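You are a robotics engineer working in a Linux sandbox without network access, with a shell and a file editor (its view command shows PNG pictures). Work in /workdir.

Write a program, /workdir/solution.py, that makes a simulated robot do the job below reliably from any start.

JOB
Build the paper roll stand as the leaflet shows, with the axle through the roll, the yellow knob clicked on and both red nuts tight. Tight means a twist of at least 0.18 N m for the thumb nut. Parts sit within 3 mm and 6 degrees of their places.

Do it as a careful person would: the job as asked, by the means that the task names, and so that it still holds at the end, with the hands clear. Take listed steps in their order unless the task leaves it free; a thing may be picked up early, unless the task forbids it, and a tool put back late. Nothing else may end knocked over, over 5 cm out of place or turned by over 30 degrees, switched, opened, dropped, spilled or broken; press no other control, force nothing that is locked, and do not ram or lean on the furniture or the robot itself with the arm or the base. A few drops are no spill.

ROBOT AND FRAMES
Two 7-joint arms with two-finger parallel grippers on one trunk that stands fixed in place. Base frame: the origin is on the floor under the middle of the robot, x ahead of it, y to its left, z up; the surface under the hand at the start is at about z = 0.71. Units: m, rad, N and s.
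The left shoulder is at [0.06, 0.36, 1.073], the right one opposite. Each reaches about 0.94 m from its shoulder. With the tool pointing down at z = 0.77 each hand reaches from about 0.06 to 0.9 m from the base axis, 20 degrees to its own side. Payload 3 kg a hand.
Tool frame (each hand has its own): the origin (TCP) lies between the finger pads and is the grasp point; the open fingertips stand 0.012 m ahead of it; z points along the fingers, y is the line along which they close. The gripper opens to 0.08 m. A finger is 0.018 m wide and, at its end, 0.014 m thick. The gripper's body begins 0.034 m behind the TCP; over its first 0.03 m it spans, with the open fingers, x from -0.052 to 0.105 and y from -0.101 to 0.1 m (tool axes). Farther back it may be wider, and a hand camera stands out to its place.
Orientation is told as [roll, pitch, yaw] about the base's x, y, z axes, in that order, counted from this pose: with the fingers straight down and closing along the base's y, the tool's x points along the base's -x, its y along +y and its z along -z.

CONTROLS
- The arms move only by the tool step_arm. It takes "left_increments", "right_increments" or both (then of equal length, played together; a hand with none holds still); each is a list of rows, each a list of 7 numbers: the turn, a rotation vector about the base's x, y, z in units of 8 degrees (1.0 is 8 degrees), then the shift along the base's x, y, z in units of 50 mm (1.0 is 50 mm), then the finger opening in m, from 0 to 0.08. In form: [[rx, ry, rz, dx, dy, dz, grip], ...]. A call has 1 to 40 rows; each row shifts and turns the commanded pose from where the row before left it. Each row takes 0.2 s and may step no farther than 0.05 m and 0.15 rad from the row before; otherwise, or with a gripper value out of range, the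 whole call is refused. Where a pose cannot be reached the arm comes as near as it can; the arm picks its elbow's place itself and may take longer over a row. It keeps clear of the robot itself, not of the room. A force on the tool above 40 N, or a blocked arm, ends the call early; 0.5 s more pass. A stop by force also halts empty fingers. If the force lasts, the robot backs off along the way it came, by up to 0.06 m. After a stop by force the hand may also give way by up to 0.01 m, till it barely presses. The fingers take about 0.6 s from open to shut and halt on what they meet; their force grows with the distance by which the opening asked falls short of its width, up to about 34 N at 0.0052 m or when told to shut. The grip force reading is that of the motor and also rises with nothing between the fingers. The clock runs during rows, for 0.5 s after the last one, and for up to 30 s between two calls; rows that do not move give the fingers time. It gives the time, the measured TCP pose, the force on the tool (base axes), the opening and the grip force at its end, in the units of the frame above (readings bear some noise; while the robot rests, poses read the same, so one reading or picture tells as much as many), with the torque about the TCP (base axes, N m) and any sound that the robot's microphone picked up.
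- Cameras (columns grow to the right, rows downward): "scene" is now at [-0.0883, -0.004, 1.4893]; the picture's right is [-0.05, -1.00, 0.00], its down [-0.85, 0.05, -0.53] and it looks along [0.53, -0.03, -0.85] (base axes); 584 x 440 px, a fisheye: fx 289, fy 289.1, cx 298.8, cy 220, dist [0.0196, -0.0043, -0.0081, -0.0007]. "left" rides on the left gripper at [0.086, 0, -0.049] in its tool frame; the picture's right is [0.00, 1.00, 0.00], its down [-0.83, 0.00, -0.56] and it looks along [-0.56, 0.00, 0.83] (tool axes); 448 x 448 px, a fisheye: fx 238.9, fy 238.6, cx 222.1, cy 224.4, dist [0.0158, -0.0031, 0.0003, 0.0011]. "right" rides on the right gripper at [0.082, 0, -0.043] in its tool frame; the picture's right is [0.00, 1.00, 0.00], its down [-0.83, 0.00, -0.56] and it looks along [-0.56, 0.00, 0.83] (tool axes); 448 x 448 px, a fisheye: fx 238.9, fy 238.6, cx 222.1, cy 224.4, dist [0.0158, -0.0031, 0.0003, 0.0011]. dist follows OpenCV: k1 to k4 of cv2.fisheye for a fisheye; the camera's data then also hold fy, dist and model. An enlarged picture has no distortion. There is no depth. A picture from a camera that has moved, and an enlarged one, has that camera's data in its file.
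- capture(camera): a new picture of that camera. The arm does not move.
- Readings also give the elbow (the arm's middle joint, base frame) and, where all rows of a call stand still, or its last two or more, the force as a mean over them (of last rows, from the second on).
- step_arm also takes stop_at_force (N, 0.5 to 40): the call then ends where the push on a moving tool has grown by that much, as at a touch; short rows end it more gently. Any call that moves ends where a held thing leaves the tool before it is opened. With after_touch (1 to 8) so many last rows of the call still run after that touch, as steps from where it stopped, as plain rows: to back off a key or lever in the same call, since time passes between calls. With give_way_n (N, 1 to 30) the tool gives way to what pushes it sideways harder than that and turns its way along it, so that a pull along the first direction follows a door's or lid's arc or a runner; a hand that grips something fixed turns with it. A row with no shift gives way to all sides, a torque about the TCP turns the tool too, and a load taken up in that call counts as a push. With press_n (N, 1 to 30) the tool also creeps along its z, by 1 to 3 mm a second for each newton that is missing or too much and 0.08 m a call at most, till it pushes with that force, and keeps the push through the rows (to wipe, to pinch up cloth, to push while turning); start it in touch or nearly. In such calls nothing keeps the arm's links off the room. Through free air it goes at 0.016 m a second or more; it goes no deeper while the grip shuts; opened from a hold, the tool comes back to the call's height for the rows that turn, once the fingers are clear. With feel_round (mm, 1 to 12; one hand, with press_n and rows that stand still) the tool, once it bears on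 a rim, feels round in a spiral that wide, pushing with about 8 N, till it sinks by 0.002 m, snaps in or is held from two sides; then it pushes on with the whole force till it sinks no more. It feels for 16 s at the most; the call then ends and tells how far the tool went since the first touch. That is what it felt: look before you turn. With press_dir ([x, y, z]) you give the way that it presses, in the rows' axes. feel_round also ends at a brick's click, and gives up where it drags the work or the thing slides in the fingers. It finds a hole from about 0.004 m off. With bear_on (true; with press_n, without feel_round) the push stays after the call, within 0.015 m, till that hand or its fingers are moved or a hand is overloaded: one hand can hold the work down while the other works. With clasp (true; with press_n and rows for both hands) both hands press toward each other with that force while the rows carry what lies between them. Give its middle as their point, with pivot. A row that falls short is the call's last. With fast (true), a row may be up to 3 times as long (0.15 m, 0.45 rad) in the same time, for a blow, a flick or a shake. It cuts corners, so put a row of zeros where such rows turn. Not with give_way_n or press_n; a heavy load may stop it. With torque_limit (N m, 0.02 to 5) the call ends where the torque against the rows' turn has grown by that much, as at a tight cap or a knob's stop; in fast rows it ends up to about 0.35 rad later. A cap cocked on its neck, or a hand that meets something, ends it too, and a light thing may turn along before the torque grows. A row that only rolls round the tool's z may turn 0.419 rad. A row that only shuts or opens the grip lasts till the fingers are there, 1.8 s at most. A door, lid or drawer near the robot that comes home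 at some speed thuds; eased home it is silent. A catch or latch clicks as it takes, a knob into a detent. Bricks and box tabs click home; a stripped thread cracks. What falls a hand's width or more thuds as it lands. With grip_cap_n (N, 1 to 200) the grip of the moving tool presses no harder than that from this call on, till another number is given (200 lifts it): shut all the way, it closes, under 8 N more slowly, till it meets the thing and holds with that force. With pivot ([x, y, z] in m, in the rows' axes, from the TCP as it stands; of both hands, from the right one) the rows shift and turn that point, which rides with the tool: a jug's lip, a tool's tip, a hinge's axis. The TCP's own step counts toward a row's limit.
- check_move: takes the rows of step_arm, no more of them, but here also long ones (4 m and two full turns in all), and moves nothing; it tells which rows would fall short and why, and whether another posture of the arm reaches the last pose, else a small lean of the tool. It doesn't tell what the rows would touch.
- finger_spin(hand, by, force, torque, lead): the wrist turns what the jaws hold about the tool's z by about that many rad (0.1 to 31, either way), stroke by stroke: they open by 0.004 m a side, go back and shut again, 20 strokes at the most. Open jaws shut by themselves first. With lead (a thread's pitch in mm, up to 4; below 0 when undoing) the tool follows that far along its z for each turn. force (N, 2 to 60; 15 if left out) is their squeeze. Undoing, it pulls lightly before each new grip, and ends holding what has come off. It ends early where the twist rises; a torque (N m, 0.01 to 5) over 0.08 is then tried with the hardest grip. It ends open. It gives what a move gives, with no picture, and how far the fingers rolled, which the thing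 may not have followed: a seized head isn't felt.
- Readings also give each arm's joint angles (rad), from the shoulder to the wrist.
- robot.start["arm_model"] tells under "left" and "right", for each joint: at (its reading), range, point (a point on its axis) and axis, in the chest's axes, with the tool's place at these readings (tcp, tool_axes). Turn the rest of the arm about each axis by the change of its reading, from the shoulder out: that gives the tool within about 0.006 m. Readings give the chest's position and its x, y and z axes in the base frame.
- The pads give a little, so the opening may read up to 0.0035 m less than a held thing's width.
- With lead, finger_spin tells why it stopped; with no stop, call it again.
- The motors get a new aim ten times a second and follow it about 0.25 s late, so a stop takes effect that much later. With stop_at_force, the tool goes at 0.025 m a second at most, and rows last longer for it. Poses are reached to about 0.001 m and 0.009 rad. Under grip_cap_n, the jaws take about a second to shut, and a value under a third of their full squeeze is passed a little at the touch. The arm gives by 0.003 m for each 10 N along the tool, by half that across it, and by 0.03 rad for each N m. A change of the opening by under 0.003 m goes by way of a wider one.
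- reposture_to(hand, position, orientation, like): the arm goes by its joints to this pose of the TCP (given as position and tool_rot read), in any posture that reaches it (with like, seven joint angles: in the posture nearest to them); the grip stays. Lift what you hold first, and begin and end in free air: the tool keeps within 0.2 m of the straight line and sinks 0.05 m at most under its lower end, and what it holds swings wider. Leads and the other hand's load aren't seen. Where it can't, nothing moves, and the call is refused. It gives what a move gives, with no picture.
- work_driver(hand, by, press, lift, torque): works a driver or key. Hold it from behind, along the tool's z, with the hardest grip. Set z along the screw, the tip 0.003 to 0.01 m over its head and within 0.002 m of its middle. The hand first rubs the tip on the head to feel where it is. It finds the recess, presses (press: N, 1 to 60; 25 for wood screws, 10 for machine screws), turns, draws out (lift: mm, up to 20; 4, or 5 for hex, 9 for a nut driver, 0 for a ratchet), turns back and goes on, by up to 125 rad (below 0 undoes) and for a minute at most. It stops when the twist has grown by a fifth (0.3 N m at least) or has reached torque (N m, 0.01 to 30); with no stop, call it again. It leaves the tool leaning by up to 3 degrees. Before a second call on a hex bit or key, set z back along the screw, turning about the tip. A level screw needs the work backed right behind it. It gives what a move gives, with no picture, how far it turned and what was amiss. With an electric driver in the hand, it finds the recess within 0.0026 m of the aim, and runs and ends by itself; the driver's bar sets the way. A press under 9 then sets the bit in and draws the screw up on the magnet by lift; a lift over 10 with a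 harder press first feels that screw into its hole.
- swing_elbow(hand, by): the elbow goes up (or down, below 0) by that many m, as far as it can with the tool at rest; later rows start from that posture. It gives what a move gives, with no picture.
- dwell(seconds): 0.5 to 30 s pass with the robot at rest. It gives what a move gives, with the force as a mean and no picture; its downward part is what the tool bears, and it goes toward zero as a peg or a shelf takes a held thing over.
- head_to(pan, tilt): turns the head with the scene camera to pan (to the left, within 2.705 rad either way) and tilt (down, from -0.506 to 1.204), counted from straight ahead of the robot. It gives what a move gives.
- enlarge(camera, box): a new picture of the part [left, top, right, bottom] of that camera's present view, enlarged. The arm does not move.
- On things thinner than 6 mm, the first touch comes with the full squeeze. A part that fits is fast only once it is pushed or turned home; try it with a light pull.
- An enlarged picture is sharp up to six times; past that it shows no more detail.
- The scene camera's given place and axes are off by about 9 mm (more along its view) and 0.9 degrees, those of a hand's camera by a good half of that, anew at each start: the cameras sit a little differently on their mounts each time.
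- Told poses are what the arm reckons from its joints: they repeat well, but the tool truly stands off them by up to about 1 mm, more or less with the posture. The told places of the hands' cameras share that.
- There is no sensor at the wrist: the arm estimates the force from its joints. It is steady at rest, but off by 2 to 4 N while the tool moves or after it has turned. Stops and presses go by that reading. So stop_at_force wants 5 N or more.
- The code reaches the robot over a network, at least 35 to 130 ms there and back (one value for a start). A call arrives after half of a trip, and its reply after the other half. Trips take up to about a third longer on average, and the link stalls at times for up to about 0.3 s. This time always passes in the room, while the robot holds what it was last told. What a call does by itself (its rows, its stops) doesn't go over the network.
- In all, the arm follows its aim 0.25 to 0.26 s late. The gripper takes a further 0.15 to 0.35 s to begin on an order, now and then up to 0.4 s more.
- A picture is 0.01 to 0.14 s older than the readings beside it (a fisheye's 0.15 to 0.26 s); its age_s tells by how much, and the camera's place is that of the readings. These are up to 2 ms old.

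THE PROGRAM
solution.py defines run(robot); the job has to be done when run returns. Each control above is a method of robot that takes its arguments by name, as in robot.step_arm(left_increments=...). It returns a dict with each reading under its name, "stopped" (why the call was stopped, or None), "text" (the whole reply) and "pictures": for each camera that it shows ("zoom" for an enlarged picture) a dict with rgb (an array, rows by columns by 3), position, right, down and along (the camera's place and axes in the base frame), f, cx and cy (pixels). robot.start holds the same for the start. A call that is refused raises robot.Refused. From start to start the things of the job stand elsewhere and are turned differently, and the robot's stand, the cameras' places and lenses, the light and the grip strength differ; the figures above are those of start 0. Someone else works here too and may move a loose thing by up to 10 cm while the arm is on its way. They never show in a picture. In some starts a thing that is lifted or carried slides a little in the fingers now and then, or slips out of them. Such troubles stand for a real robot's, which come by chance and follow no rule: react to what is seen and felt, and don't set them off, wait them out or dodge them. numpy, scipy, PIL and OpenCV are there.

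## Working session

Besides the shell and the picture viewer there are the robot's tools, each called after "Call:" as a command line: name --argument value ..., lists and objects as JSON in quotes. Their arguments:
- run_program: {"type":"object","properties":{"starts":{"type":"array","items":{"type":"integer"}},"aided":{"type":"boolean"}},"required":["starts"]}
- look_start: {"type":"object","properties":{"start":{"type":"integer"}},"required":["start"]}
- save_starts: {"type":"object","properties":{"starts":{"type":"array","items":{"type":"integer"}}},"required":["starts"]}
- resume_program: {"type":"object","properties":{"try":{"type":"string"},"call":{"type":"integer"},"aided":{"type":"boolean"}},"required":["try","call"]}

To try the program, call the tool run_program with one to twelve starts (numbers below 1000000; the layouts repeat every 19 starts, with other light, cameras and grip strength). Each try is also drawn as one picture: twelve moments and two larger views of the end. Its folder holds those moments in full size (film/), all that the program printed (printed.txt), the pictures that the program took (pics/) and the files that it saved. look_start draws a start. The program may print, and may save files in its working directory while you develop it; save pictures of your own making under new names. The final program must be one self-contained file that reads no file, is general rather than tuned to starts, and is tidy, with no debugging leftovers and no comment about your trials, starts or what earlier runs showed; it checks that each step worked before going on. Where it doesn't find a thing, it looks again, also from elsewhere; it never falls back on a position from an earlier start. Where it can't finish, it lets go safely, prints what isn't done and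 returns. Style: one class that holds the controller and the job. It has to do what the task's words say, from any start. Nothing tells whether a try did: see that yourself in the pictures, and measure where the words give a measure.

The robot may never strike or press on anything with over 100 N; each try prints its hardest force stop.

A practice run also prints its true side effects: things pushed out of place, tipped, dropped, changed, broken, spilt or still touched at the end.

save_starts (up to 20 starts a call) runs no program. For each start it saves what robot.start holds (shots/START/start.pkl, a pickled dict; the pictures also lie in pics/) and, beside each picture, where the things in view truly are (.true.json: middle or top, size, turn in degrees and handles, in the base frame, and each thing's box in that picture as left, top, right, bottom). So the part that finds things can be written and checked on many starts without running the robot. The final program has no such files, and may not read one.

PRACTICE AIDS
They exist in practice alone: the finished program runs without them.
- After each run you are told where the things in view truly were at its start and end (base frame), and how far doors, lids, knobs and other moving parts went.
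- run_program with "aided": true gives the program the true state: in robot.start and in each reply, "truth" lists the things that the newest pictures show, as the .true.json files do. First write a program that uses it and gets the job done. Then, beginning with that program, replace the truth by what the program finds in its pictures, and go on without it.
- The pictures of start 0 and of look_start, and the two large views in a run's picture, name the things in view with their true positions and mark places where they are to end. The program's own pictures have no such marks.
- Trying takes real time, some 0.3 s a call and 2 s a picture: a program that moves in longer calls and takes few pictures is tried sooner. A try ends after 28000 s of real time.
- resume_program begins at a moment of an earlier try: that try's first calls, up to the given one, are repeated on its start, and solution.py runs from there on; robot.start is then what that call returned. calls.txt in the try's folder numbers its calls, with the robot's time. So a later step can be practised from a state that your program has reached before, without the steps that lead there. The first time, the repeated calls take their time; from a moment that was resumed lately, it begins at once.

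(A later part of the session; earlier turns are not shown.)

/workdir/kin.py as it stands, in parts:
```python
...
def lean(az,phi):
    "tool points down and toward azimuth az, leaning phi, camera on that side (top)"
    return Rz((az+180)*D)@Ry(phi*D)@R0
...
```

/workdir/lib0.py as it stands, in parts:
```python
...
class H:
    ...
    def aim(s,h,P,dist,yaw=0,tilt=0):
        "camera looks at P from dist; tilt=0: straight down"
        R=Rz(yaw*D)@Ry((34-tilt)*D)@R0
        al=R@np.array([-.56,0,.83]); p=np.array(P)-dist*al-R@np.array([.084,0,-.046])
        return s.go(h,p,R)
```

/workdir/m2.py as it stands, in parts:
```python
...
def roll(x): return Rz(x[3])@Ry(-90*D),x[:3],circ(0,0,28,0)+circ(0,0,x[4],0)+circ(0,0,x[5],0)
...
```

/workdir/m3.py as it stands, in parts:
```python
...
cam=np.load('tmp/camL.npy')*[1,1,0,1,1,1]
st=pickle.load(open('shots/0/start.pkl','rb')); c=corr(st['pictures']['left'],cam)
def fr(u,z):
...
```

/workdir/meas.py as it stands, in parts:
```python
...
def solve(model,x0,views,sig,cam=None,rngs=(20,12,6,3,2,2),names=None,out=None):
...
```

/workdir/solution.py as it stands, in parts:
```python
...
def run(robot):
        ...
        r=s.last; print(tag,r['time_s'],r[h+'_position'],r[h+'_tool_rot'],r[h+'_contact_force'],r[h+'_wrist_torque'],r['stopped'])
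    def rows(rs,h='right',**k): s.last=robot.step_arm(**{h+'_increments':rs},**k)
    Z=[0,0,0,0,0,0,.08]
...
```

Call:
run_program --starts '[0]'

```text
start 0: the program ran to its end; ended at 42 s after 33 calls; force stops 1, the hardest at 40 N; side effects: none; picture: runs/005_start0/film.png
truly, at the start (base frame, m): roll stand board middle [0.476, -0.011, 0.731], turned -7.0 degrees; forked side piece middle [0.452, -0.285, 0.72], turned -62.0 degrees; forked side piece middle [0.441, -0.374, 0.72], turned -62.0 degrees; wooden axle middle [0.359, 0.353, 0.729], turned 179.0 degrees; drawing paper roll middle [0.427, 0.353, 0.742], turned 179.0 degrees; pen ledge middle [0.556, 0.392, 0.729], turned 95.0 degrees; paper clamp bar middle [0.309, 0.355, 0.726], turned -91.0 degrees; thumb nut middle [0.34, -0.158, 0.718], turned 0.0 degrees; thumb nut middle [0.489, -0.214, 0.718], turned -143.0 degrees; axle knob middle [0.421, -0.204, 0.72], turned 9.0 degrees; pine green marker cap middle [0.737, -0.291, 0.826], turned -74.0 degrees; small black parts tray middle [0.408, -0.324, 0.715], turned -99.0 degrees; emerald green marker cap middle [0.683, -0.147, 0.716], turned -77.0 degrees; salmon marker cap middle [0.749, -0.28, 0.829], turned -101.0 degrees; rose pink marker cap middle [0.697, -0.139, 0.716], turned -79.0 degrees; yellow marker cap middle [0.762, -0.272, 0.825], turned -96.0 degrees
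truly, at the end (base frame, m): roll stand board middle [0.476, -0.011, 0.731], turned -7.0 degrees; forked side piece middle [0.452, -0.285, 0.72], turned -62.0 degrees; forked side piece middle [0.441, -0.374, 0.72], turned -62.0 degrees; wooden axle middle [0.359, 0.353, 0.729], turned 179.0 degrees; drawing paper roll middle [0.427, 0.353, 0.742], turned 179.0 degrees; pen ledge middle [0.556, 0.392, 0.729], turned 95.0 degrees; paper clamp bar middle [0.309, 0.355, 0.726], turned -91.0 degrees; thumb nut middle [0.398, -0.157, 0.718], turned 1.0 degrees; thumb nut middle [0.489, -0.214, 0.718], turned -143.0 degrees; axle knob middle [0.421, -0.204, 0.72], turned 9.0 degrees; emerald green marker cap middle [0.683, -0.147, 0.716], turned -77.0 degrees; rose pink marker cap middle [0.697, -0.139, 0.716], turned -79.0 degrees; small black parts tray middle [0.408, -0.324, 0.715], turned -99.0 degrees; peach marker cap middle [0.714, -0.158, 0.716], turned -77.0 degrees; cornflower blue marker cap middle [0.726, -0.153, 0.716], turned -142.0 degrees; emerald green marker middle [0.695, -0.201, 0.716], turned -79.0 degrees
7] [-0.003, 0.003, 0.011] [0.8, -1.2, 1.2] [0.38, 0.13, -0.22] None
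+.2deg y 17.4 [0.5504, -0.1006, 0.8497] [-0.003, 0.003, 0.011] [0.6, -1.0, 1.3] [0.38, 0.12, -0.22] None
+.2deg y 18.1 [0.5504, -0.1006, 0.8496] [-0.002, 0.012, 0.012] [2.0, -1.3, 1.6] [0.38, 0.22, -0.25] None
+.2deg y 18.9 [0.5505, -0.1006, 0.8497] [-0.002, 0.012, 0.01] [1.0, -1.1, 2.1] [0.32, 0.12, -0.27] None
touch 24.9 [0.3503, -0.1099, 0.7228] [0.0, 0.005, 0.0] [1.7, 0.4, 1.0] [0.36, -0.04, 0.12] stopped in row 9 (right hand): the force on the tool passed its limit at 40 N (the readings are from after the stop); the commanded pose is now the measured one
time_s: 24.9
left_position: [0.6107, 0.2211, 1.061]
left_tool_rot: [0.0, 0.0, 0.0]
left_contact_force: [-0.2, 1.4, -0.5]
left_wrist_torque: [-0.2, -0.26, -0.15]
left_opening: 0.08
left_grasp_force: 0.0
left_joint angles: [0.161, 0.07, 0.087, 2.009, -0.007, 1.063, 0.253]
left_elbow: [0.1611, 0.336, 1
still 26.1 [0.3504, -0.1099, 0.7227] [0.002, 0.005, 0.0] [0.7, 0.6, 0.8] [0.35, -0.16, 0.13] None
press 28.3 [0.3505, -0.1098, 0.7226] [0.002, 0.0, 0.0] [-2.9, -2.4, 15.5] [0.26, -0.3, 0.08] None
time_s: 28.3
left_position: [0.6103, 0.221, 1.0611]
left_tool_rot: [0.0, 0.0, 0.0]
left_contact_force: [0.3, 1.8, 0.2]
left_mean force: [0.12, 1.6, 0.0]
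left_wrist_torque: [-0.17, -0.09, -0.1]
left_op
still 29.5 [0.3505, -0.1098, 0.7226] [0.002, 0.0, 0.0] [-2.9, -2.4, 15.6] [0.26, -0.3, 0.07] None
up 20 30.2 [0.3502, -0.11, 0.7376] [0.002, 0.002, 0.0] [1.6, 0.7, -2.1] [0.09, 0.1, 0.08] None
V 35.7 [0.4495, -0.0409, 0.8991] [-0.01, -0.786, 1.576] [0.9, 0.9, 0.0] [0.04, -0.24, 0.05] None
[0.611, 0.129, -0.024, 2.475, 1.536, 0.628, -2.34]
V 39.2 [0.4493, 0.0666, 1.0055] [0.004, -0.787, -1.578] [0.4, 1.9, -0.7] [-0.19, -0.29, 0.05] None
[0.506, -0.164, 0.003, 2.543, 1.203, 0.728, -2.002]
V 41.2 [0.4509, -0.005, 0.9358] [-0.002, -0.787, -1.565] [-1.6, 1.4, 0.9] [-0.09, -0.29, 0.17] None
time_s: 41.2
left_position: [0.4509, -0.005, 0.9358]
left_tool_rot: [-0.002, -0.787, -1.565]
left_contact_force: [-1.6, 1.4, 0.9]
left_wrist_torque: [-0.09, -0.29, 0.17]
left_opening: 0.08
left_grasp_ [ 0.45       -0.00464466  0.93535534]
V 42.2 [0.4498, -0.0185, 0.9206] [-0.002, -0.787, -1.565] [-2.9, 1.2, -0.3] [0.05, -0.43, 0.47] None
time_s: 42.2
left_position: [0.4498, -0.0185, 0.9206]
left_tool_rot: [-0.002, -0.787, -1.565]
left_contact_force: [-2.9, 1.2, -0.3]
left_wrist_torque: [0.05, -0.43, 0.47]
left_opening: 0.08
left_grasp [ 0.45      -0.0187868  0.9212132]
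```

```bash
cd /workdir; cat runs/005_start0/printed.txt | cut -c1-200 | head -42
```

```text
fast 1.7 [0.4499, -0.3007, 0.85] [0.002, 0.0, 0.695] [0.8, -0.2, 1.1] [0.14, 0.17, -0.07] None
dwell 2.8 [0.4496, -0.2997, 0.85] [0.002, -0.002, 0.697] [0.9, -1.6, 2.5] [0.25, 0.12, -0.13] None
dwell 3.8 [0.4496, -0.2997, 0.85] [0.002, -0.002, 0.697] [0.6, -1.6, 2.2] [0.24, 0.08, -0.11] None
dwell 4.9 [0.4496, -0.2997, 0.85] [0.002, -0.002, 0.697] [0.9, -2.0, 1.7] [0.29, 0.13, -0.12] None
fast 6.5 [0.5503, -0.1003, 0.8497] [-0.007, 0.005, -0.003] [0.2, -1.7, 1.3] [0.21, 0.0, -0.15] None
zero 7.2 [0.5503, -0.1004, 0.8498] [-0.004, 0.004, 0.004] [0.5, -0.9, 1.3] [0.19, -0.04, -0.09] None
zero 8.0 [0.5503, -0.1004, 0.8498] [-0.004, 0.004, 0.004] [0.9, -1.2, 1.8] [0.24, -0.02, -0.1] None
zero 8.8 [0.5503, -0.1004, 0.8497] [-0.004, 0.004, 0.004] [1.2, -1.9, 1.8] [0.31, 0.01, -0.11] None
+.3x 9.6 [0.5503, -0.1004, 0.8497] [-0.004, 0.004, 0.004] [1.1, -2.0, 2.0] [0.32, 0.01, -0.11] None
+.3x 10.3 [0.5509, -0.1006, 0.8495] [-0.004, 0.004, 0.002] [1.3, -0.8, 1.4] [0.21, -0.01, -0.11] None
+.3x 11.1 [0.5508, -0.1003, 0.8498] [-0.004, 0.004, 0.004] [1.3, -0.6, 0.4] [0.23, 0.01, -0.07] None
+.3x 11.9 [0.5517, -0.1005, 0.8498] [-0.004, 0.004, 0.002] [1.4, -1.1, 1.4] [0.32, 0.07, -0.12] None
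-.3x 12.6 [0.5512, -0.1003, 0.8499] [-0.002, 0.002, 0.004] [-0.1, -2.4, 0.0] [0.45, -0.03, -0.15] None
-.3x 13.4 [0.5512, -0.1006, 0.8497] [-0.004, 0.004, 0.002] [0.1, -2.2, 0.1] [0.44, -0.02, -0.15] None
-.3x 14.2 [0.5504, -0.1005, 0.8497] [-0.004, 0.004, 0.004] [0.6, -0.9, 1.3] [0.31, 0.11, -0.15] None
+.2deg z 15.0 [0.5504, -0.1006, 0.8497] [-0.004, 0.004, 0.002] [0.7, -0.4, 1.7] [0.27, 0.12, -0.15] None
+.2deg z 15.8 [0.5503, -0.1005, 0.8497] [-0.003, 0.003, 0.011] [0.5, -0.8, 1.1] [0.33, 0.08, -0.21] None
+.2deg z 16.6 [0.5504, -0.1006, 0.8497] [-0.003, 0.003, 0.011] [0.8, -1.2, 1.2] [0.38, 0.13, -0.22] None
+.2deg y 17.4 [0.5504, -0.1006, 0.8497] [-0.003, 0.003, 0.011] [0.6, -1.0, 1.3] [0.38, 0.12, -0.22] None
+.2deg y 18.1 [0.5504, -0.1006, 0.8496] [-0.002, 0.012, 0.012] [2.0, -1.3, 1.6] [0.38, 0.22, -0.25] None
+.2deg y 18.9 [0.5505, -0.1006, 0.8497] [-0.002, 0.012, 0.01] [1.0, -1.1, 2.1] [0.32, 0.12, -0.27] None
touch 24.9 [0.3503, -0.1099, 0.7228] [0.0, 0.005, 0.0] [1.7, 0.4, 1.0] [0.36, -0.04, 0.12] stopped in row 9 (right hand): the force on the tool passed its limit at 40 N (the readings are from after th
time_s: 24.9
left_position: [0.6107, 0.2211, 1.061]
left_tool_rot: [0.0, 0.0, 0.0]
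left_contact_force: [-0.2, 1.4, -0.5]
left_wrist_torque: [-0.2, -0.26, -0.15]
left_opening: 0.08
left_grasp_force: 0.0
left_joint angles: [0.161, 0.07, 0.087, 2.009, -0.007, 1.063, 0.253]
left_elbow: [0.1611, 0.336, 1
still 26.1 [0.3504, -0.1099, 0.7227] [0.002, 0.005, 0.0] [0.7, 0.6, 0.8] [0.35, -0.16, 0.13] None
press 28.3 [0.3505, -0.1098, 0.7226] [0.002, 0.0, 0.0] [-2.9, -2.4, 15.5] [0.26, -0.3, 0.08] None
time_s: 28.3
left_position: [0.6103, 0.221, 1.0611]
left_tool_rot: [0.0, 0.0, 0.0]
left_contact_force: [0.3, 1.8, 0.2]
left_mean force: [0.12, 1.6, 0.0]
left_wrist_torque: [-0.17, -0.09, -0.1]
left_op
still 29.5 [0.3505, -0.1098, 0.7226] [0.002, 0.0, 0.0] [-2.9, -2.4, 15.6] [0.26, -0.3, 0.07] None
up 20 30.2 [0.3502, -0.11, 0.7376] [0.002, 0.002, 0.0] [1.6, 0.7, -2.1] [0.09, 0.1, 0.08] None
```

```bash
cd /workdir
mkdir -p src; cat > src/10_head.py <<'E'
"""Builds the paper roll stand with two arms, following the leaflet's seven steps.

Every part is known by its shape. The hand cameras are calibrated on the board, parts are located by
fitting their edges to pictures, and a held part is measured against its seat before it is put in.
Poses are 4 x 4 matrices in metres; shapes are given in millimetres and angles in degrees.
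"""
from types import SimpleNamespace

import cv2
import numpy as np
from scipy.ndimage import gaussian_filter1d, maximum_filter
from scipy.spatial.transform import Rotation

MM = 0.001
TABLE = 0.71
HANDS = ("left", "right")
OTHER = {"left": "right", "right": "left"}
SIDE = {"left": 1, "right": -1}
OPEN = 0.08


# ---------------------------------------------------------------- geometry

def at(x=0.0, y=0.0, z=0.0):
    pose = np.eye(4)
    pose[:3, 3] = x, y, z
    return pose


def turn(axis, degrees):
    pose = np.eye(4)
    pose[:3, :3] = Rotation.from_euler(axis, degrees, degrees=True).as_matrix()
    return pose


def down(yaw=0.0, lean=0.0):
    """Fingers down, camera toward -x, then leaned (above 0 the camera rises) and turned."""
    return turn("z", yaw) @ turn("y", lean) @ np.diag([-1.0, 1.0, -1.0, 1.0])


def inv(pose):
    return np.linalg.inv(pose)


def carry(pose, points):
    return np.asarray(points, float) @ pose[:3, :3].T + pose[:3, 3]


def nudge(twist):
    """The pose made of a shift and a rotation vector."""
    pose = at(*twist[:3])
    pose[:3, :3] = Rotation.from_rotvec(twist[3:]).as_matrix()
    return pose


def rotvec(pose):
    return Rotation.from_matrix(pose[:3, :3]).as_rotvec()


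def apart(a, b):
    """Distance and angle between two poses."""
    return np.linalg.norm(a[:3, 3] - b[:3, 3]), np.degrees(np.linalg.norm(rotvec(inv(a) @ b)))


def wrap(degrees):
    return (degrees + 180.0) % 360.0 - 180.0


def yaw_of(pose):
    return np.degrees(np.arctan2(pose[1, 0], pose[0, 0]))


def level(pose):
    """The same place and heading with the z axis upright."""
    return at(*pose[:3, 3]) @ turn("z", yaw_of(pose))


def raised(pose, height):
    return at(z=height - pose[2, 3]) @ pose


def doubt(x, y, z, roll, pitch, yaw):
    """Standard deviations of a pose along and about its own axes, from mm and degrees."""
    return np.r_[np.array([x, y, z]) * MM, np.radians([roll, pitch, yaw])]


# ---------------------------------------------------------------- shapes

def box(x0, x1, y0, y1, z0, z1, hole=False):
    low, high = np.array([x0, y0, z0]) * MM, np.array([x1, y1, z1]) * MM
    return SimpleNamespace(middle=(low + high) / 2, half=np.abs(high - low) / 2, axis=None, hole=hole)


def rod(axis, start, end, radius, offset=(0, 0, 0), hole=False):
    middle, half = np.array(offset, float), np.full(3, float(radius))
    middle[axis], half[axis] = (start + end) / 2, (end - start) / 2
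    return SimpleNamespace(middle=middle * MM, half=half * MM, axis=axis, hole=hole, radius=radius * MM)


def tray(length, width):
    x, y = length / 2, width / 2
    return [box(-x, x, -y, y, 0, 11), box(5 - x, x - 5, 5 - y, y - 5, 4, 11, hole=True)]


def hand_solids(opening):
    """The gripper, its camera and the wrist in the tool frame."""
    y = opening / MM / 2
    solids = [box(-20, 20, -102, 102, -108, -34), box(-52, -32, -17, 17, -80, -45),
              box(75, 107, -15, 15, -72, -34), rod(2, -260, -108, 46)]
    for s in (-1, 1):
        solids += [box(-9, 9, s * y, s * (y + 14), -6, 12), box(-10, 10, s * (y + 8), s * (y + 20), -18, -6),
                   box(-10.5, 10.5, s * (y + 12), s * (y + 26), -34, -18)]
    return solids


def shape(colour, rest, period, solids):
    """rest: usual height of the shape's origin over the table; period: the turn that maps it on itself."""
    return SimpleNamespace(colour=colour, rest=rest * MM, period=period, solids=solids)


# Long parts lie along their x axis and are gripped along y. Origins: the middle of the board's top, a side
# piece's shoulder, the inner face of the axle's head, the roll's middle, and the underside of all others.
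SLOT_X, SLOT_Y, STUD_X, STUD_Y = 115, 35, 125, -53
SHAPES = {
    "board": shape("wood", 20, 360, [box(-150, 150, -75, 75, -20, 0)] + [
        solid for s in (-1, 1) for solid in (
            box(s * SLOT_X - 6.5, s * SLOT_X + 6.5, SLOT_Y - 20.5, SLOT_Y + 20.5, -16, 0, hole=True),
            rod(2, 0, 22, 3, (s * STUD_X, STUD_Y, 0)))]),
    "fork": shape("teal", 10, 360, [box(-15, 0, -20, 20, -6, 6), box(0, 82, -27, 27, -6, 6),
                                    box(82, 94, -20, 20, -6, 6), box(39, 94, -6.2, 6.2, -6, 6, hole=True)]),
    "axle": shape("wood", 19, 360, [rod(0, -20, -17, 11), rod(0, -17, -1, 14), rod(0, -1, 0, 13),
                                    rod(0, 0, 259.5, 6), rod(0, 259.5, 261, 4.5)]),
    "roll": shape("white", 32, 180, [rod(0, -105, 105, 28), rod(0, -105, 105, 9.5, hole=True)]),
    "knob": shape("yellow", 0, 0, [rod(2, 0, 18, 14), rod(2, 18, 21, 11)]),
    "ledge": shape("white", 11, 180, [box(-135, 135, -29, 29, 0, 10)] + [
        solid for s in (-1, 1) for solid in (
            box(s * SLOT_X - 7, s * SLOT_X + 7, -21, 21, 0, 10, hole=True), box(-98, 98, s * 23, s * 29, 10, 16))]),
    "bar": shape("teal", 11, 180, [box(-140, 140, -11, 11, 0, 10)] + [
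        rod(2, 0, 10, 3.8, (s * STUD_X, 0, 0), hole=True) for s in (-1, 1)]),
    "nut": shape("red", 0, 0, [rod(2, 0, 16, 13.7), rod(2, 0, 16, 3.25, hole=True)]),
    "large tray": shape("black", 0, 180, tray(330, 310)),
    "small tray": shape("black", 0, 180, tray(210, 220)),
}


def shape_of(name):
    return SHAPES[name.rstrip("12")]


def span(solid, origin, rays):
    """Where rays enter and leave a box or rod; entry lies beyond exit for a miss."""
    start = origin - solid.middle
    safe = np.where(np.abs(rays) < 1e-9, 1e-9, rays)
    a, b = (-solid.half - start) / safe, (solid.half - start) / safe
    enter, leave = np.minimum(a, b).max(1), np.maximum(a, b).min(1)
    if solid.axis is not None:
        flat = np.arange(3) != solid.axis
        s, d = start[flat], safe[:, flat]
        square = (d * d).sum(1)
        middle = -(d @ s) / square
        reach = middle ** 2 - (s @ s - solid.radius ** 2) / square
        half = np.sqrt(np.maximum(reach, 0))
        enter = np.maximum(enter, np.where(reach > 0, middle - half, np.inf))
        leave = np.minimum(leave, middle + half)
    return enter, leave


def cast(solids, origin, targets):
    """How far the rays from origin toward the targets go before they meet the solids."""
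    rays = targets - origin
    rays /= np.linalg.norm(rays, axis=1, keepdims=True)
    enter, leave = np.array([span(solid, origin, rays) for solid in solids]).transpose(1, 0, 2)
    hole = np.array([solid.hole for solid in solids])
    first = np.where(hole[:, None], leave, enter)
    within = (first[:, None] + 1e-6 > enter) & (first[:, None] + 1e-6 < leave)
    return np.where(within[:, ~hole].any(1) & ~within[:, hole].any(1) & (first > 0), first, 9.0).min(0)


def distance(solids, points):
    """Signed distance of points from the solids."""
    result = np.full(len(points), np.inf)
    for solid in sorted(solids, key=lambda s: s.hole):
        offset = points - solid.middle
        over = np.abs(offset) - solid.half
        if solid.axis is not None:
            radial = np.linalg.norm(np.delete(offset, solid.axis, 1), axis=1) - solid.radius
            over = np.c_[over[:, solid.axis], radial]
        gap = np.linalg.norm(np.maximum(over, 0), axis=1) + np.minimum(over.max(1), 0)
        result = np.maximum(result, -gap) if solid.hole else np.minimum(result, gap)
    return result


def outline(solids, eye):
    """Points and directions along the solids' edges, with the flanks of rods as seen from eye."""
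    points, directions = [], []

    def line(middle, axis, half):
        count = int(np.clip(half / 0.0013, 2, 36))
        steps = np.linspace(-1, 1, count) * max(half - 0.0018, half * 0.4)
        points.append(middle + np.outer(steps, np.eye(3)[axis]))
        directions.append(np.tile(np.eye(3)[axis], (count, 1)))

    for solid in solids:
        if solid.axis is None:
            for axis in range(3):
                for signs in ((-1, -1), (-1, 1), (1, -1), (1, 1)):
                    line(solid.middle + np.insert(signs, axis, 0) * solid.half, axis, solid.half[axis])
            continue
        along, u, v = np.roll(np.eye(3), -solid.axis, 0)
        angles = np.linspace(0, 2 * np.pi, 48 if solid.radius > 0.008 else 24, endpoint=False)
        ring = np.outer(np.cos(angles), u) + np.outer(np.sin(angles), v)
        for s in (-1, 1):
            points.append(solid.middle + s * solid.half * along + solid.radius * ring)
            directions.append(np.cross(along, ring))
        eu, ev = (eye - solid.middle) @ u, (eye - solid.middle) @ v
        if not solid.hole and np.hypot(eu, ev) > solid.radius and solid.half[solid.axis] > 0.002:
            for angle in np.arctan2(ev, eu) + np.array([-1, 1]) * np.arccos(solid.radius / np.hypot(eu, ev)):
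                flank = solid.middle + solid.radius * (np.cos(angle) * u + np.sin(angle) * v)
                line(flank, solid.axis, solid.half[solid.axis])
    return np.vstack(points), np.vstack(directions)


def visible_edges(solids, eye):
    """The edge points that show from eye: place, direction, sideways direction and whether on the
    silhouette, where the sideways direction points away from the part."""
    points, directions = outline(solids, eye)
    reach = np.linalg.norm(points - eye, axis=1)
    across = np.cross(directions, points - eye)
    facing = np.linalg.norm(across, axis=1) / reach
    across /= np.maximum(facing * reach, 1e-9)[:, None]
    step = 0.0003
    middle, plus, minus = (cast(solids, eye, points + s * step * across) for s in (0, 1, -1))
    silhouette = (plus > 8) != (minus > 8)
    crease = (plus < 8) & (minus < 8) & (np.abs(plus + minus - 2 * reach) > step)
    keep = (silhouette | crease) & (middle > reach - 0.0005) & (facing > 0.3)
    keep &= np.minimum(plus, minus) < reach + 0.004
    across[minus > 8] *= -1
    return points[keep], directions[keep], across[keep], silhouette[keep]


# ---------------------------------------------------------------- pictures

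def project(lens, camera, points):
    """Pixels of base-frame points; points far off the axis land outside the picture."""
    local = carry(inv(camera), points)
    if "dist" in lens:
        radius = np.maximum(np.hypot(local[:, 0], local[:, 1]), 1e-9)
        angle = np.arctan2(radius, local[:, 2])
        scale = angle * np.polyval([*lens["dist"][::-1], 1.0], np.minimum(angle, 1.2) ** 2) / radius
    else:
        scale = 1 / np.maximum(local[:, 2], 1e-4)
    return local[:, :2] * scale[:, None] * [lens["f"], lens.get("fy", lens["f"])] + [lens["cx"], lens["cy"]]


def sample(image, pixels):
    pixels = pixels.astype(np.float32)
    return cv2.remap(image, pixels[..., 0], pixels[..., 1], cv2.INTER_LINEAR, borderMode=cv2.BORDER_REPLICATE)


def ramp(value, low, high):
    return np.clip((value - low) / (high - low), 0, 1)


def likeness(rgb, colour):
    """How much each pixel looks like a part's colour, from 0 to 1."""
    hue, saturation, value = cv2.split(cv2.cvtColor(rgb.astype(np.float32) / 255, cv2.COLOR_RGB2HSV))
    if colour == "white":
        return ramp(saturation, 0.42, 0.28) * ramp(value, 0.2, 0.4)
    if colour == "black":
        return ramp(value, 0.42, 0.22)
    middle, width, pale = {"wood": (32, 14, 0.24), "teal": (186, 22, 0.36),
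                           "red": (2, 13, 0.5), "yellow": (50, 9, 0.6)}[colour]
    return (ramp(np.abs(wrap(hue - middle)), width + 7, width) * ramp(saturation, pale - 0.09, pale + 0.09)
            * ramp(saturation * value, 0.03, 0.07))


def contrast_image(rgb):
    """Brightness and colour channels in which a step counts alike in light and in shade."""
    light = np.log(cv2.GaussianBlur(rgb.astype(np.float32), (0, 0), 0.7) + 40)
    return light @ np.array([[0.33, 1.0, -0.5], [0.33, 0.0, 1.0], [0.33, -1.0, -0.5]], np.float32)

E
cat > src/20_body.py <<'E'

class StandBuilder:
    """The controller and the job."""

    def __init__(self, robot):
        self.robot = robot
        self.reading = robot.start
        self.lens = {hand: robot.start["pictures"][hand] for hand in HANDS}
        self.aim = {hand: self.tool(hand) for hand in HANDS}
        self.mount = {hand: inv(self.tool(hand)) @ self.told_camera(self.lens[hand]) for hand in HANDS}
        self.correction = {hand: np.eye(4) for hand in HANDS}
        self.grip = {hand: OPEN for hand in HANDS}
        self.held = {hand: None for hand in HANDS}
        self.in_hand = {}
        self.where = {}
        self.stops = 0

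    # ------------------------------------------------------------ moving

    def tool(self, hand):
        angles = np.degrees(self.reading[hand + "_tool_rot"])
        return at(*self.reading[hand + "_position"]) @ turn("xyz", angles) @ down()

    def opening(self, hand):
        return self.reading[hand + "_opening"]

    def note(self, reply):
        self.reading = reply
        self.stops += 1
        for hand, name in self.held.items():
            if name:
                self.where[name] = self.tool(hand) @ self.in_hand[hand]
        return reply

    @staticmethod
    def heading(hand, pose):
        """Splits a tool pose into a turn about the vertical, unwound as the wrist allows, and a lean."""
        _, _, z, w = Rotation.from_matrix((pose @ down())[:3, :3]).as_quat()
        bearing = np.degrees(np.arctan2(pose[1, 3] - 0.36 * SIDE[hand], pose[0, 3] - 0.06))
        middle = bearing - 45 * SIDE[hand]
        yaw = middle + wrap(np.degrees(2 * np.arctan2(z, w)) - middle)
        return yaw, rotvec(pose @ down() @ turn("z", -yaw)), abs(yaw - middle)

    def legs(self, hand, start, goal, step, count=None):
        """Poses on a straight way from start to goal, at most step apart."""
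        (yaw0, lean0, _), (yaw1, lean1, _) = self.heading(hand, start), self.heading(hand, goal)
        if abs(wrap(yaw1 - yaw0)) < 25:
            yaw1 = yaw0 + wrap(yaw1 - yaw0)
        angle = np.radians(abs(yaw1 - yaw0)) + np.linalg.norm(lean1 - lean0)
        count = count or int(max(apart(start, goal)[0], angle * 0.3) / step) + 1
        return [nudge(np.r_[start[:3, 3] + t * (goal[:3, 3] - start[:3, 3]), lean0 + t * (lean1 - lean0)])
                @ down(yaw0 + t * (yaw1 - yaw0)) for t in np.arange(1, count + 1) / count]

    def route(self, hand, goals, step):
        poses = [self.aim[hand]]
        for goal in goals:
            poses += self.legs(hand, poses[-1], goal, step)
        return poses[1:]

    def rows(self, hand, poses):
        rows, before = [], self.aim[hand]
        for pose in poses:
            rows.append([*(np.degrees(rotvec(pose @ inv(before))) / 8).tolist(),
                         *((pose[:3, 3] - before[:3, 3]) / 0.05).tolist(), float(self.grip[hand])])
            before = pose
        return rows

    def play(self, routes, **options):
        """Runs the hands along their poses together; tells whether nothing stopped them."""
        length = max(map(len, routes.values()))
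        for first in range(0, length, 40):
            part = {hand: (poses + poses[-1:] * length)[first:min(first + 40, length)]
                    for hand, poses in routes.items()}
            rows = {hand + "_increments": self.rows(hand, poses) for hand, poses in part.items()}
            stopped = self.note(self.robot.step_arm(**rows, **options))["stopped"]
            for hand, poses in part.items():
                self.aim[hand] = self.tool(hand) if stopped else poses[-1]
            if stopped:
                return False
        return True

    def move(self, hand, *goals, speed=0.2, settle=2):
        """A move through free air; it has to arrive."""
        poses = self.route(hand, goals, speed * 0.2)
        arrived = self.play({hand: poses + poses[-1:] * settle})
        off, angle = apart(self.tool(hand), goals[-1])
        if arrived and (off > 0.0015 or angle > 1.5):
            self.aim[hand] = self.tool(hand)
            if off < 0.02 and angle < 6:
                self.play({hand: self.route(hand, goals[-1:], 0.02) + [goals[-1]] * 2})
                off, angle = apart(self.tool(hand), goals[-1])
        if not arrived or off > 0.004 or angle > 2.5:
            self.aim[hand] = self.tool(hand)
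            raise RuntimeError(f"the {hand} hand did not arrive ({self.reading['stopped'] or 'it fell short'})")

    def reaches(self, hand, *goals):
        """Whether the hand can follow a way through these poses."""
        step = 0.04
        while len(poses := self.route(hand, goals, step)) > 40:
            step *= 1.3
        return "fall short" not in self.robot.check_move(**{hand + "_increments": self.rows(hand, poses)})["text"]

    def set_grip(self, hand, opening):
        self.grip[hand] = opening
        self.play({hand: [self.aim[hand]] * 3})

    def way_over(self, hand, goal, height=TABLE + 0.22):
        """Up, across and down to the goal."""
        start = self.aim[hand]
        return [raised(start, max(height, start[2, 3])), raised(goal, max(height, goal[2, 3])), goal]

    def park(self, hand):
        home = at(0.42, 0.36 * SIDE[hand], TABLE + 0.35) @ down(0, 15)
        if apart(self.aim[hand], home)[0] > 0.005:
            self.move(hand, *self.way_over(hand, home))

    # ------------------------------------------------------------ seeing

    @staticmethod
    def told_camera(picture):
        pose = at(*picture["position"])
        pose[:3, :3] = Rotation.from_matrix(np.c_[picture["right"], picture["down"], picture["along"]]).as_matrix()
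        return pose

    def camera(self, view):
        return view.told @ self.correction[view.hand]

    def facing(self, hand, point, reach, yaw, tilt):
        """The tool pose whose camera looks at point from reach away, tilt off the vertical."""
        pose = down(yaw, 34 - tilt)
        camera = pose @ self.mount[hand] @ self.correction[hand]
        return at(*(point - reach * camera[:3, 2] - camera[:3, 3])) @ pose

    def look(self, hand, points=None, margin=0.012):
        """A picture by a hand's camera, enlarged around the points if they are close enough together."""
        picture = None
        if points is not None:
            lens, camera = self.lens[hand], self.tool(hand) @ self.mount[hand] @ self.correction[hand]
            pixels = np.clip(project(lens, camera, points), 0, 447)
            pad = margin * lens["f"] / np.linalg.norm(points - camera[:3, 3], axis=1).min()
            half = max(np.ptp(pixels, axis=0).max() / 2 + pad, 38)
            if half < 150:
                middle = np.clip((pixels.min(0) + pixels.max(0)) / 2, half, 447 - half)
                frame = [int(v) for v in (*(middle - half), *(middle + half))]
                picture = self.robot.enlarge(camera=hand, box=frame)["pictures"]["zoom"]
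        if picture is None:
            picture = self.robot.capture(camera=hand)["pictures"][hand]
        rgb = np.asarray(picture["rgb"])
        return SimpleNamespace(
            hand=hand, stop=(hand, self.stops), lens=picture, told=self.told_camera(picture), rgb=rgb,
            contrast=contrast_image(rgb), hands=[(hand_solids(self.opening(h)), self.tool(h), h) for h in HANDS])

    def corners(self, name):
        points = outline(shape_of(name).solids, np.ones(3))[0]
        return carry(self.where[name], points[::3])

    def in_view(self, view, camera, points, name, poses):
        """Which points lie in the picture and are hidden neither by a hand nor by another part."""
        pixels = project(view.lens, camera, points)
        clear = ((pixels > 4) & (pixels < 443)).all(1)
        if "dist" in view.lens:
            clear &= np.linalg.norm(pixels - [view.lens["cx"], view.lens["cy"]], axis=1) < 245
        eye = camera[:3, 3]
        screens = [(solids[:2] + solids[3:] if hand == view.hand else solids, pose, 0.0012)
                   for solids, pose, hand in view.hands]
        screens += [(shape_of(other).solids, pose, 0.0004) for other, pose in poses.items()
                    if other != name and "tray" not in other]
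        reach = np.linalg.norm(points - eye, axis=1)
        for solids, pose, margin in screens:
            grown = [SimpleNamespace(**{**vars(s), "half": s.half + (-margin if s.hole else margin)}) for s in solids]
            if not any(s.hole for s in solids):
                solids = grown
            clear &= cast(solids, carry(inv(pose), eye), carry(inv(pose), points)) > reach - margin
        return clear

    def edge_evidence(self, view, camera, name, poses, search):
        """For each edge point of a part: the picture's edges across it, and how it shifts with the poses."""
        form, pose = shape_of(name), poses[name]
        local, along, across, silhouette = visible_edges(form.solids, carry(inv(pose), camera[:3, 3]))
        keep = self.in_view(view, camera, carry(pose, local), name, poses)
        if keep.sum() < 4:
            return None
        local, along, across, silhouette = local[keep], along[keep], across[keep], silhouette[keep]
        points = carry(pose, local)
        pixels = project(view.lens, camera, points)
        slope = np.stack([project(view.lens, camera, points + 1e-5 * axis) - pixels for axis in np.eye(3)], 2) / 1e-5
        tangent = np.einsum("nij,nj->ni", slope, along @ pose[:3, :3].T)
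        tangent /= np.linalg.norm(tangent, axis=1, keepdims=True)
        normal = tangent[:, ::-1] * [1, -1]
        pull = np.einsum("ni,nij->nj", normal, slope)
        outward = np.sign(np.einsum("nj,nj->n", pull, across @ pose[:3, :3].T))[:, None]
        normal, pull = normal * outward, pull * outward
        scale = np.linalg.norm(pull, axis=1)

        reach = int(np.clip(search * np.median(scale), 5, 70)) + 3
        offsets = np.arange(-reach, reach + 0.25, 0.5)
        lines = pixels[:, None] + offsets[:, None] * normal[:, None]
        profile = sum(sample(view.contrast, lines + k * tangent[:, None]) for k in (-1.5, 0, 1.5)) / 3
        step = np.linalg.norm(gaussian_filter1d(profile, 1.4, axis=1, order=1), axis=2) * 2
        before, after = np.roll(step, 1, 1), np.roll(step, -1, 1)
        peak = (step > before) & (step >= after) & (np.abs(offsets) < reach - 2)
        peak &= ((lines > 1) & (lines < 446)).all(2)
        places = offsets + 0.25 * (after - before) / np.maximum(2 * step - before - after, 1e-9)
        strength = peak * step ** 2 / (step ** 2 + 0.025 ** 2)
        strength *= step / np.maximum(maximum_filter(step, (1, 9)), 1e-9)
        like = likeness(sample(view.rgb, lines), form.colour)
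        inner, outer = np.roll(like, 4, 1), np.roll(like, -4, 1)
        beyond = 1 - 0.6 * outer * (form.colour not in ("white", "black"))
        strength *= np.where(silhouette[:, None], (0.15 + 0.85 * inner) * beyond, 0.6 * np.maximum(inner, outer))

        by_part, by_camera = pull @ pose[:3, :3], pull @ camera[:3, :3]
        return SimpleNamespace(
            view=view, name=name, pixels=pixels, scale=scale, silhouette=silhouette, offsets=offsets,
            places=np.where(peak, places, 0), strength=strength,
            part=np.c_[by_part, np.cross(local, by_part)],
            camera=-np.c_[by_camera, np.cross(carry(inv(camera), points), by_camera)])

    @staticmethod
    def best_guess(evidence, spread, blur):
        """The most promising of many poses drawn around the expected one."""
        draws = np.random.default_rng(0).normal(size=(2500, 6)) * np.linspace(0, 1.3, 2500)[:, None] ** 0.5
        score = -0.004 * (draws ** 2).sum(1) * sum(len(e.scale) for e in evidence) * 0.3
        for e in evidence:
            width = max(blur * np.median(e.scale), 1.0) * 2
            table = gaussian_filter1d(e.strength, width, axis=1, mode="constant") * width * 2.5
            index = np.rint(((draws * spread) @ e.part.T - e.offsets[0]) * 2).astype(int)
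            score += np.minimum(table, 1)[np.arange(len(table)), np.clip(index, 0, len(e.offsets) - 1)].sum(1)
        return draws[score.argmax()] * spread

    def fit(self, views, spreads, search=0.008, calibrate=False):
        """Adjusts the poses of parts, within their spreads, until their edges lie on those of the pictures.

        Each stop of a camera may be off a little; with calibrate the cameras' mounts are adjusted too.
        Returns for each part the share of its edge points that the pictures bear out."""
        poses = dict(self.where)
        spreads = dict(spreads)
        names = list(spreads)
        for view in views:
            spreads[view.stop] = doubt(0.4, 0.4, 0.4, 0.08, 0.08, 0.08)
            if calibrate:
                spreads[view.hand] = doubt(5, 5, 15, 0.8, 0.8, 0.8)
        slot = {key: slice(6 * i, 6 * i + 6) for i, key in enumerate(spreads)}
        prior = np.concatenate(list(spreads.values()))
        total = np.zeros(len(prior))
        for stage, blurs in enumerate((np.geomspace(search / 2.5, search / 6, 6),
                                       np.geomspace(search / 5, 0.0005, 7), np.geomspace(0.0006, 0.0002, 5))):
            evidence = []
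            for view in views:
                camera = self.camera(view) @ nudge(total[slot[view.stop]] + (calibrate and total[slot[view.hand]]))
                found = (self.edge_evidence(view, camera, name, poses, search / (1, 2, 5)[stage]) for name in names)
                evidence += [e for e in found if e]
            if not evidence:
                return dict.fromkeys(names, 0.0)
            change = np.zeros(len(prior))
            if stage == 0 and not calibrate:
                blurs = blurs[3:]
                for name in names:
                    change[slot[name]] = self.best_guess([e for e in evidence if e.name == name],
                                                         spreads[name], search / 6)
            for blur in blurs:
                matrix, vector = np.diag(prior ** -2.0), -total * prior ** -2.0
                for e in evidence:
                    slopes = np.zeros((len(e.scale), len(prior)))
                    slopes[:, slot[e.name]], slopes[:, slot[e.view.stop]] = e.part, e.camera
                    if calibrate:
                        slopes[:, slot[e.view.hand]] = e.camera
                    width = np.maximum(blur * e.scale, 0.9)
                    votes = e.strength * np.exp(-0.5 * ((e.places - (slopes @ change)[:, None]) / width[:, None]) ** 2)
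                    e.trust = votes.sum(1) / (votes.sum(1) + 0.08)
                    target = (votes * e.places).sum(1) / (votes.sum(1) + 1e-12)
                    weight = e.trust / (0.6 * width) ** 2 * min(1.0, 80 / len(e.scale))
                    matrix += slopes.T @ (slopes * weight[:, None])
                    vector += slopes.T @ (weight * target)
                change = np.linalg.solve(matrix, vector)
            total += change
            poses.update({name: self.where[name] @ nudge(total[slot[name]]) for name in names})
        self.where.update(poses)
        for hand in {view.hand for view in views if calibrate}:
            self.correction[hand] = self.correction[hand] @ nudge(total[slot[hand]])
        self.evidence = evidence
        trust = {name: np.concatenate([e.trust for e in evidence if e.name == name] + [np.zeros(4)]) for name in names}
        return {name: float(values.mean()) for name, values in trust.items()}

    def candidates(self, view, name, middle, reach, count=3):
        """Likely poses of a part lying within reach of middle, from a top view made of the picture."""
        form, cell = shape_of(name), 0.003
        points, _, across, silhouette = visible_edges(form.solids, np.array([0.0003, 0.0002, 3.0]))
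        top = np.median(points[:, 2])
        extent = np.linalg.norm(points[:, :2], axis=1).max() + 0.012
        ticks = np.arange(-(reach + extent), reach + extent, cell)
        x, y = np.meshgrid(middle[0] + ticks, middle[1] + ticks)
        ground = np.stack([x, y, np.full_like(x, TABLE + form.rest + top)], 2)
        camera = self.camera(view)
        pixels = project(view.lens, camera, ground.reshape(-1, 3)).reshape(*x.shape, 2)
        seen = ((pixels > 2) & (pixels < 445)).all(2).astype(np.float32)
        soft = max(0.35 * cell * view.lens["f"] / (camera[2, 3] - TABLE), 0.3)
        contrast = sample(cv2.GaussianBlur(view.contrast, (0, 0), soft), pixels)
        gx, gy = (cv2.Sobel(contrast, cv2.CV_32F, *order, scale=0.125) for order in ((1, 0), (0, 1)))
        power = (gx ** 2 + gy ** 2).sum(2) + 0.03 ** 2
        layers = [cv2.GaussianBlur(layer * seen, (0, 0), 0.8) for layer in (
            (gx ** 2 - gy ** 2).sum(2) / power, 2 * (gx * gy).sum(2) / power,
            likeness(sample(view.rgb, pixels), form.colour))]

        half = int(extent / cell)
        best, best_yaw = np.full(x.shape, -9.0, np.float32), np.zeros(x.shape)
        for yaw in np.arange(0, form.period or 1, 3 if extent > 0.11 else 5):
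            spot, normal = carry(turn("z", yaw), points)[:, :2], carry(turn("z", yaw), across)[:, :2]
            kernels = np.zeros((3, 2 * half + 1, 2 * half + 1), np.float32)
            rim = silhouette / silhouette.sum()
            marks = [(0, 0, (normal[:, 0] ** 2 - normal[:, 1] ** 2) / len(spot)),
                     (1, 0, 2 * normal[:, 0] * normal[:, 1] / len(spot)), (2, -0.004, rim), (2, 0.006, -0.6 * rim)]
            for layer, shift, weights in marks:
                column, row = (np.rint((spot + shift * normal) / cell).astype(int) + half).T
                np.add.at(kernels[layer], (row, column), weights)
            score = sum(cv2.filter2D(layer, -1, kernel, borderType=cv2.BORDER_CONSTANT)
                        for layer, kernel in zip(layers, kernels))
            best_yaw[score > best] = yaw
            best = np.maximum(best, score)
        best[np.hypot(x - middle[0], y - middle[1]) > reach] = -9
        peaks = np.argwhere((best == maximum_filter(best, 7)) & (best > 0.35))
        peaks = sorted(map(tuple, peaks), key=lambda p: -best[p])[:count]
        return [at(x[p], y[p], TABLE + form.rest) @ turn("z", best_yaw[p]) for p in peaks]

E
cat > build.py <<'E'
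import sys,glob
s=''.join(open(f).read() for f in sorted(glob.glob('/workdir/src/[0-9]*.py')))
if len(sys.argv)>1:
    s+='\n'+open('/workdir/dev.py').read()
    if len(sys.argv)>2: s+='\n'+open('/workdir/'+sys.argv[2]).read()
open('/workdir/solution.py','w').write(s)
E
cat > dev.py <<'E'
# ---- development hooks
import pickle, time, traceback
np.set_printoptions(precision=2, suppress=True, linewidth=170)
def show(T): return f'{np.round(T[:3,3]*1000,1)} {np.round(Rotation.from_matrix(T[:3,:3]).as_euler("xyz",degrees=True),2)}'
def overlay(view, evidence):
    im=np.clip(view.rgb*min(2.0,150/np.percentile(view.rgb,75)),0,255).astype(np.uint8).copy()
    for e in evidence:
        if e.view is view:
            for u,t in zip(e.pixels,e.trust): cv2.circle(im,(int(u[0]*16),int(u[1]*16)),14,(0,255,0) if t>.5 else (255,0,255),-1,cv2.LINE_AA,4)
    return im
class Dev(StandBuilder):
    views=[]; n=0; quiet=False
    def look(self,*a,**k):
        v=super().look(*a,**k); v.index=len(self.views); self.views.append(v); return v
    def fit(self,views,spreads,*a,**k):
        before=dict(self.where); corr=dict(self.correction); self.evidence=[]
        r=super().fit(views,spreads,*a,**k)
        if not self.quiet:
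            Dev.n+=1
            print(f'fit {Dev.n} t={self.reading["time_s"]} views {[v.index for v in views]}',' | '.join(f'{n} {r[n]:.2f} d {show(inv(before[n])@self.where[n])}' for n in r))
            cv2.imwrite(f'fit{Dev.n:03d}.jpg',np.hstack([overlay(v,self.evidence) for v in views])[:,:,::-1])
            self.fits.append(dict(views=[v.index for v in views],spreads=spreads,a=a,k=k,where=before,corr=corr))
        return r
    fits=[]
    def dump(self):
        for v in self.views: v.contrast=None
        pickle.dump(dict(views=self.views,fits=self.fits,where=self.where,corr=self.correction,mount=self.mount,start=self.robot.start),open('log.pkl','wb'))
E
cat > t_survey.py <<'E'
def run(robot):
    s=Dev(robot)
    for h in HANDS: s.park(h); s.look(h)
    b=[t for t in robot.start['truth'] if 'board' in t['name']][0]
    s.where['board']=at(*b['centre'][:2],.73)@turn('z',b['yaw'])
    c=s.where['board'][:3,3]
    for h in HANDS:
        for reach,yaw,tilt in ((.34,0,10),(.27,-85*SIDE[h],38),(.27,35*SIDE[h],34)):
            try: s.move(h,*s.way_over(h,s.facing(h,c,reach,yaw,tilt)),settle=3)
            except RuntimeError as e: print(e,h,yaw)
            s.look(h,s.corners('board'),.025)
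        s.park(h)
    s.dump()
E
python3 build.py dev t_survey.py
```

```text
(no output)
```

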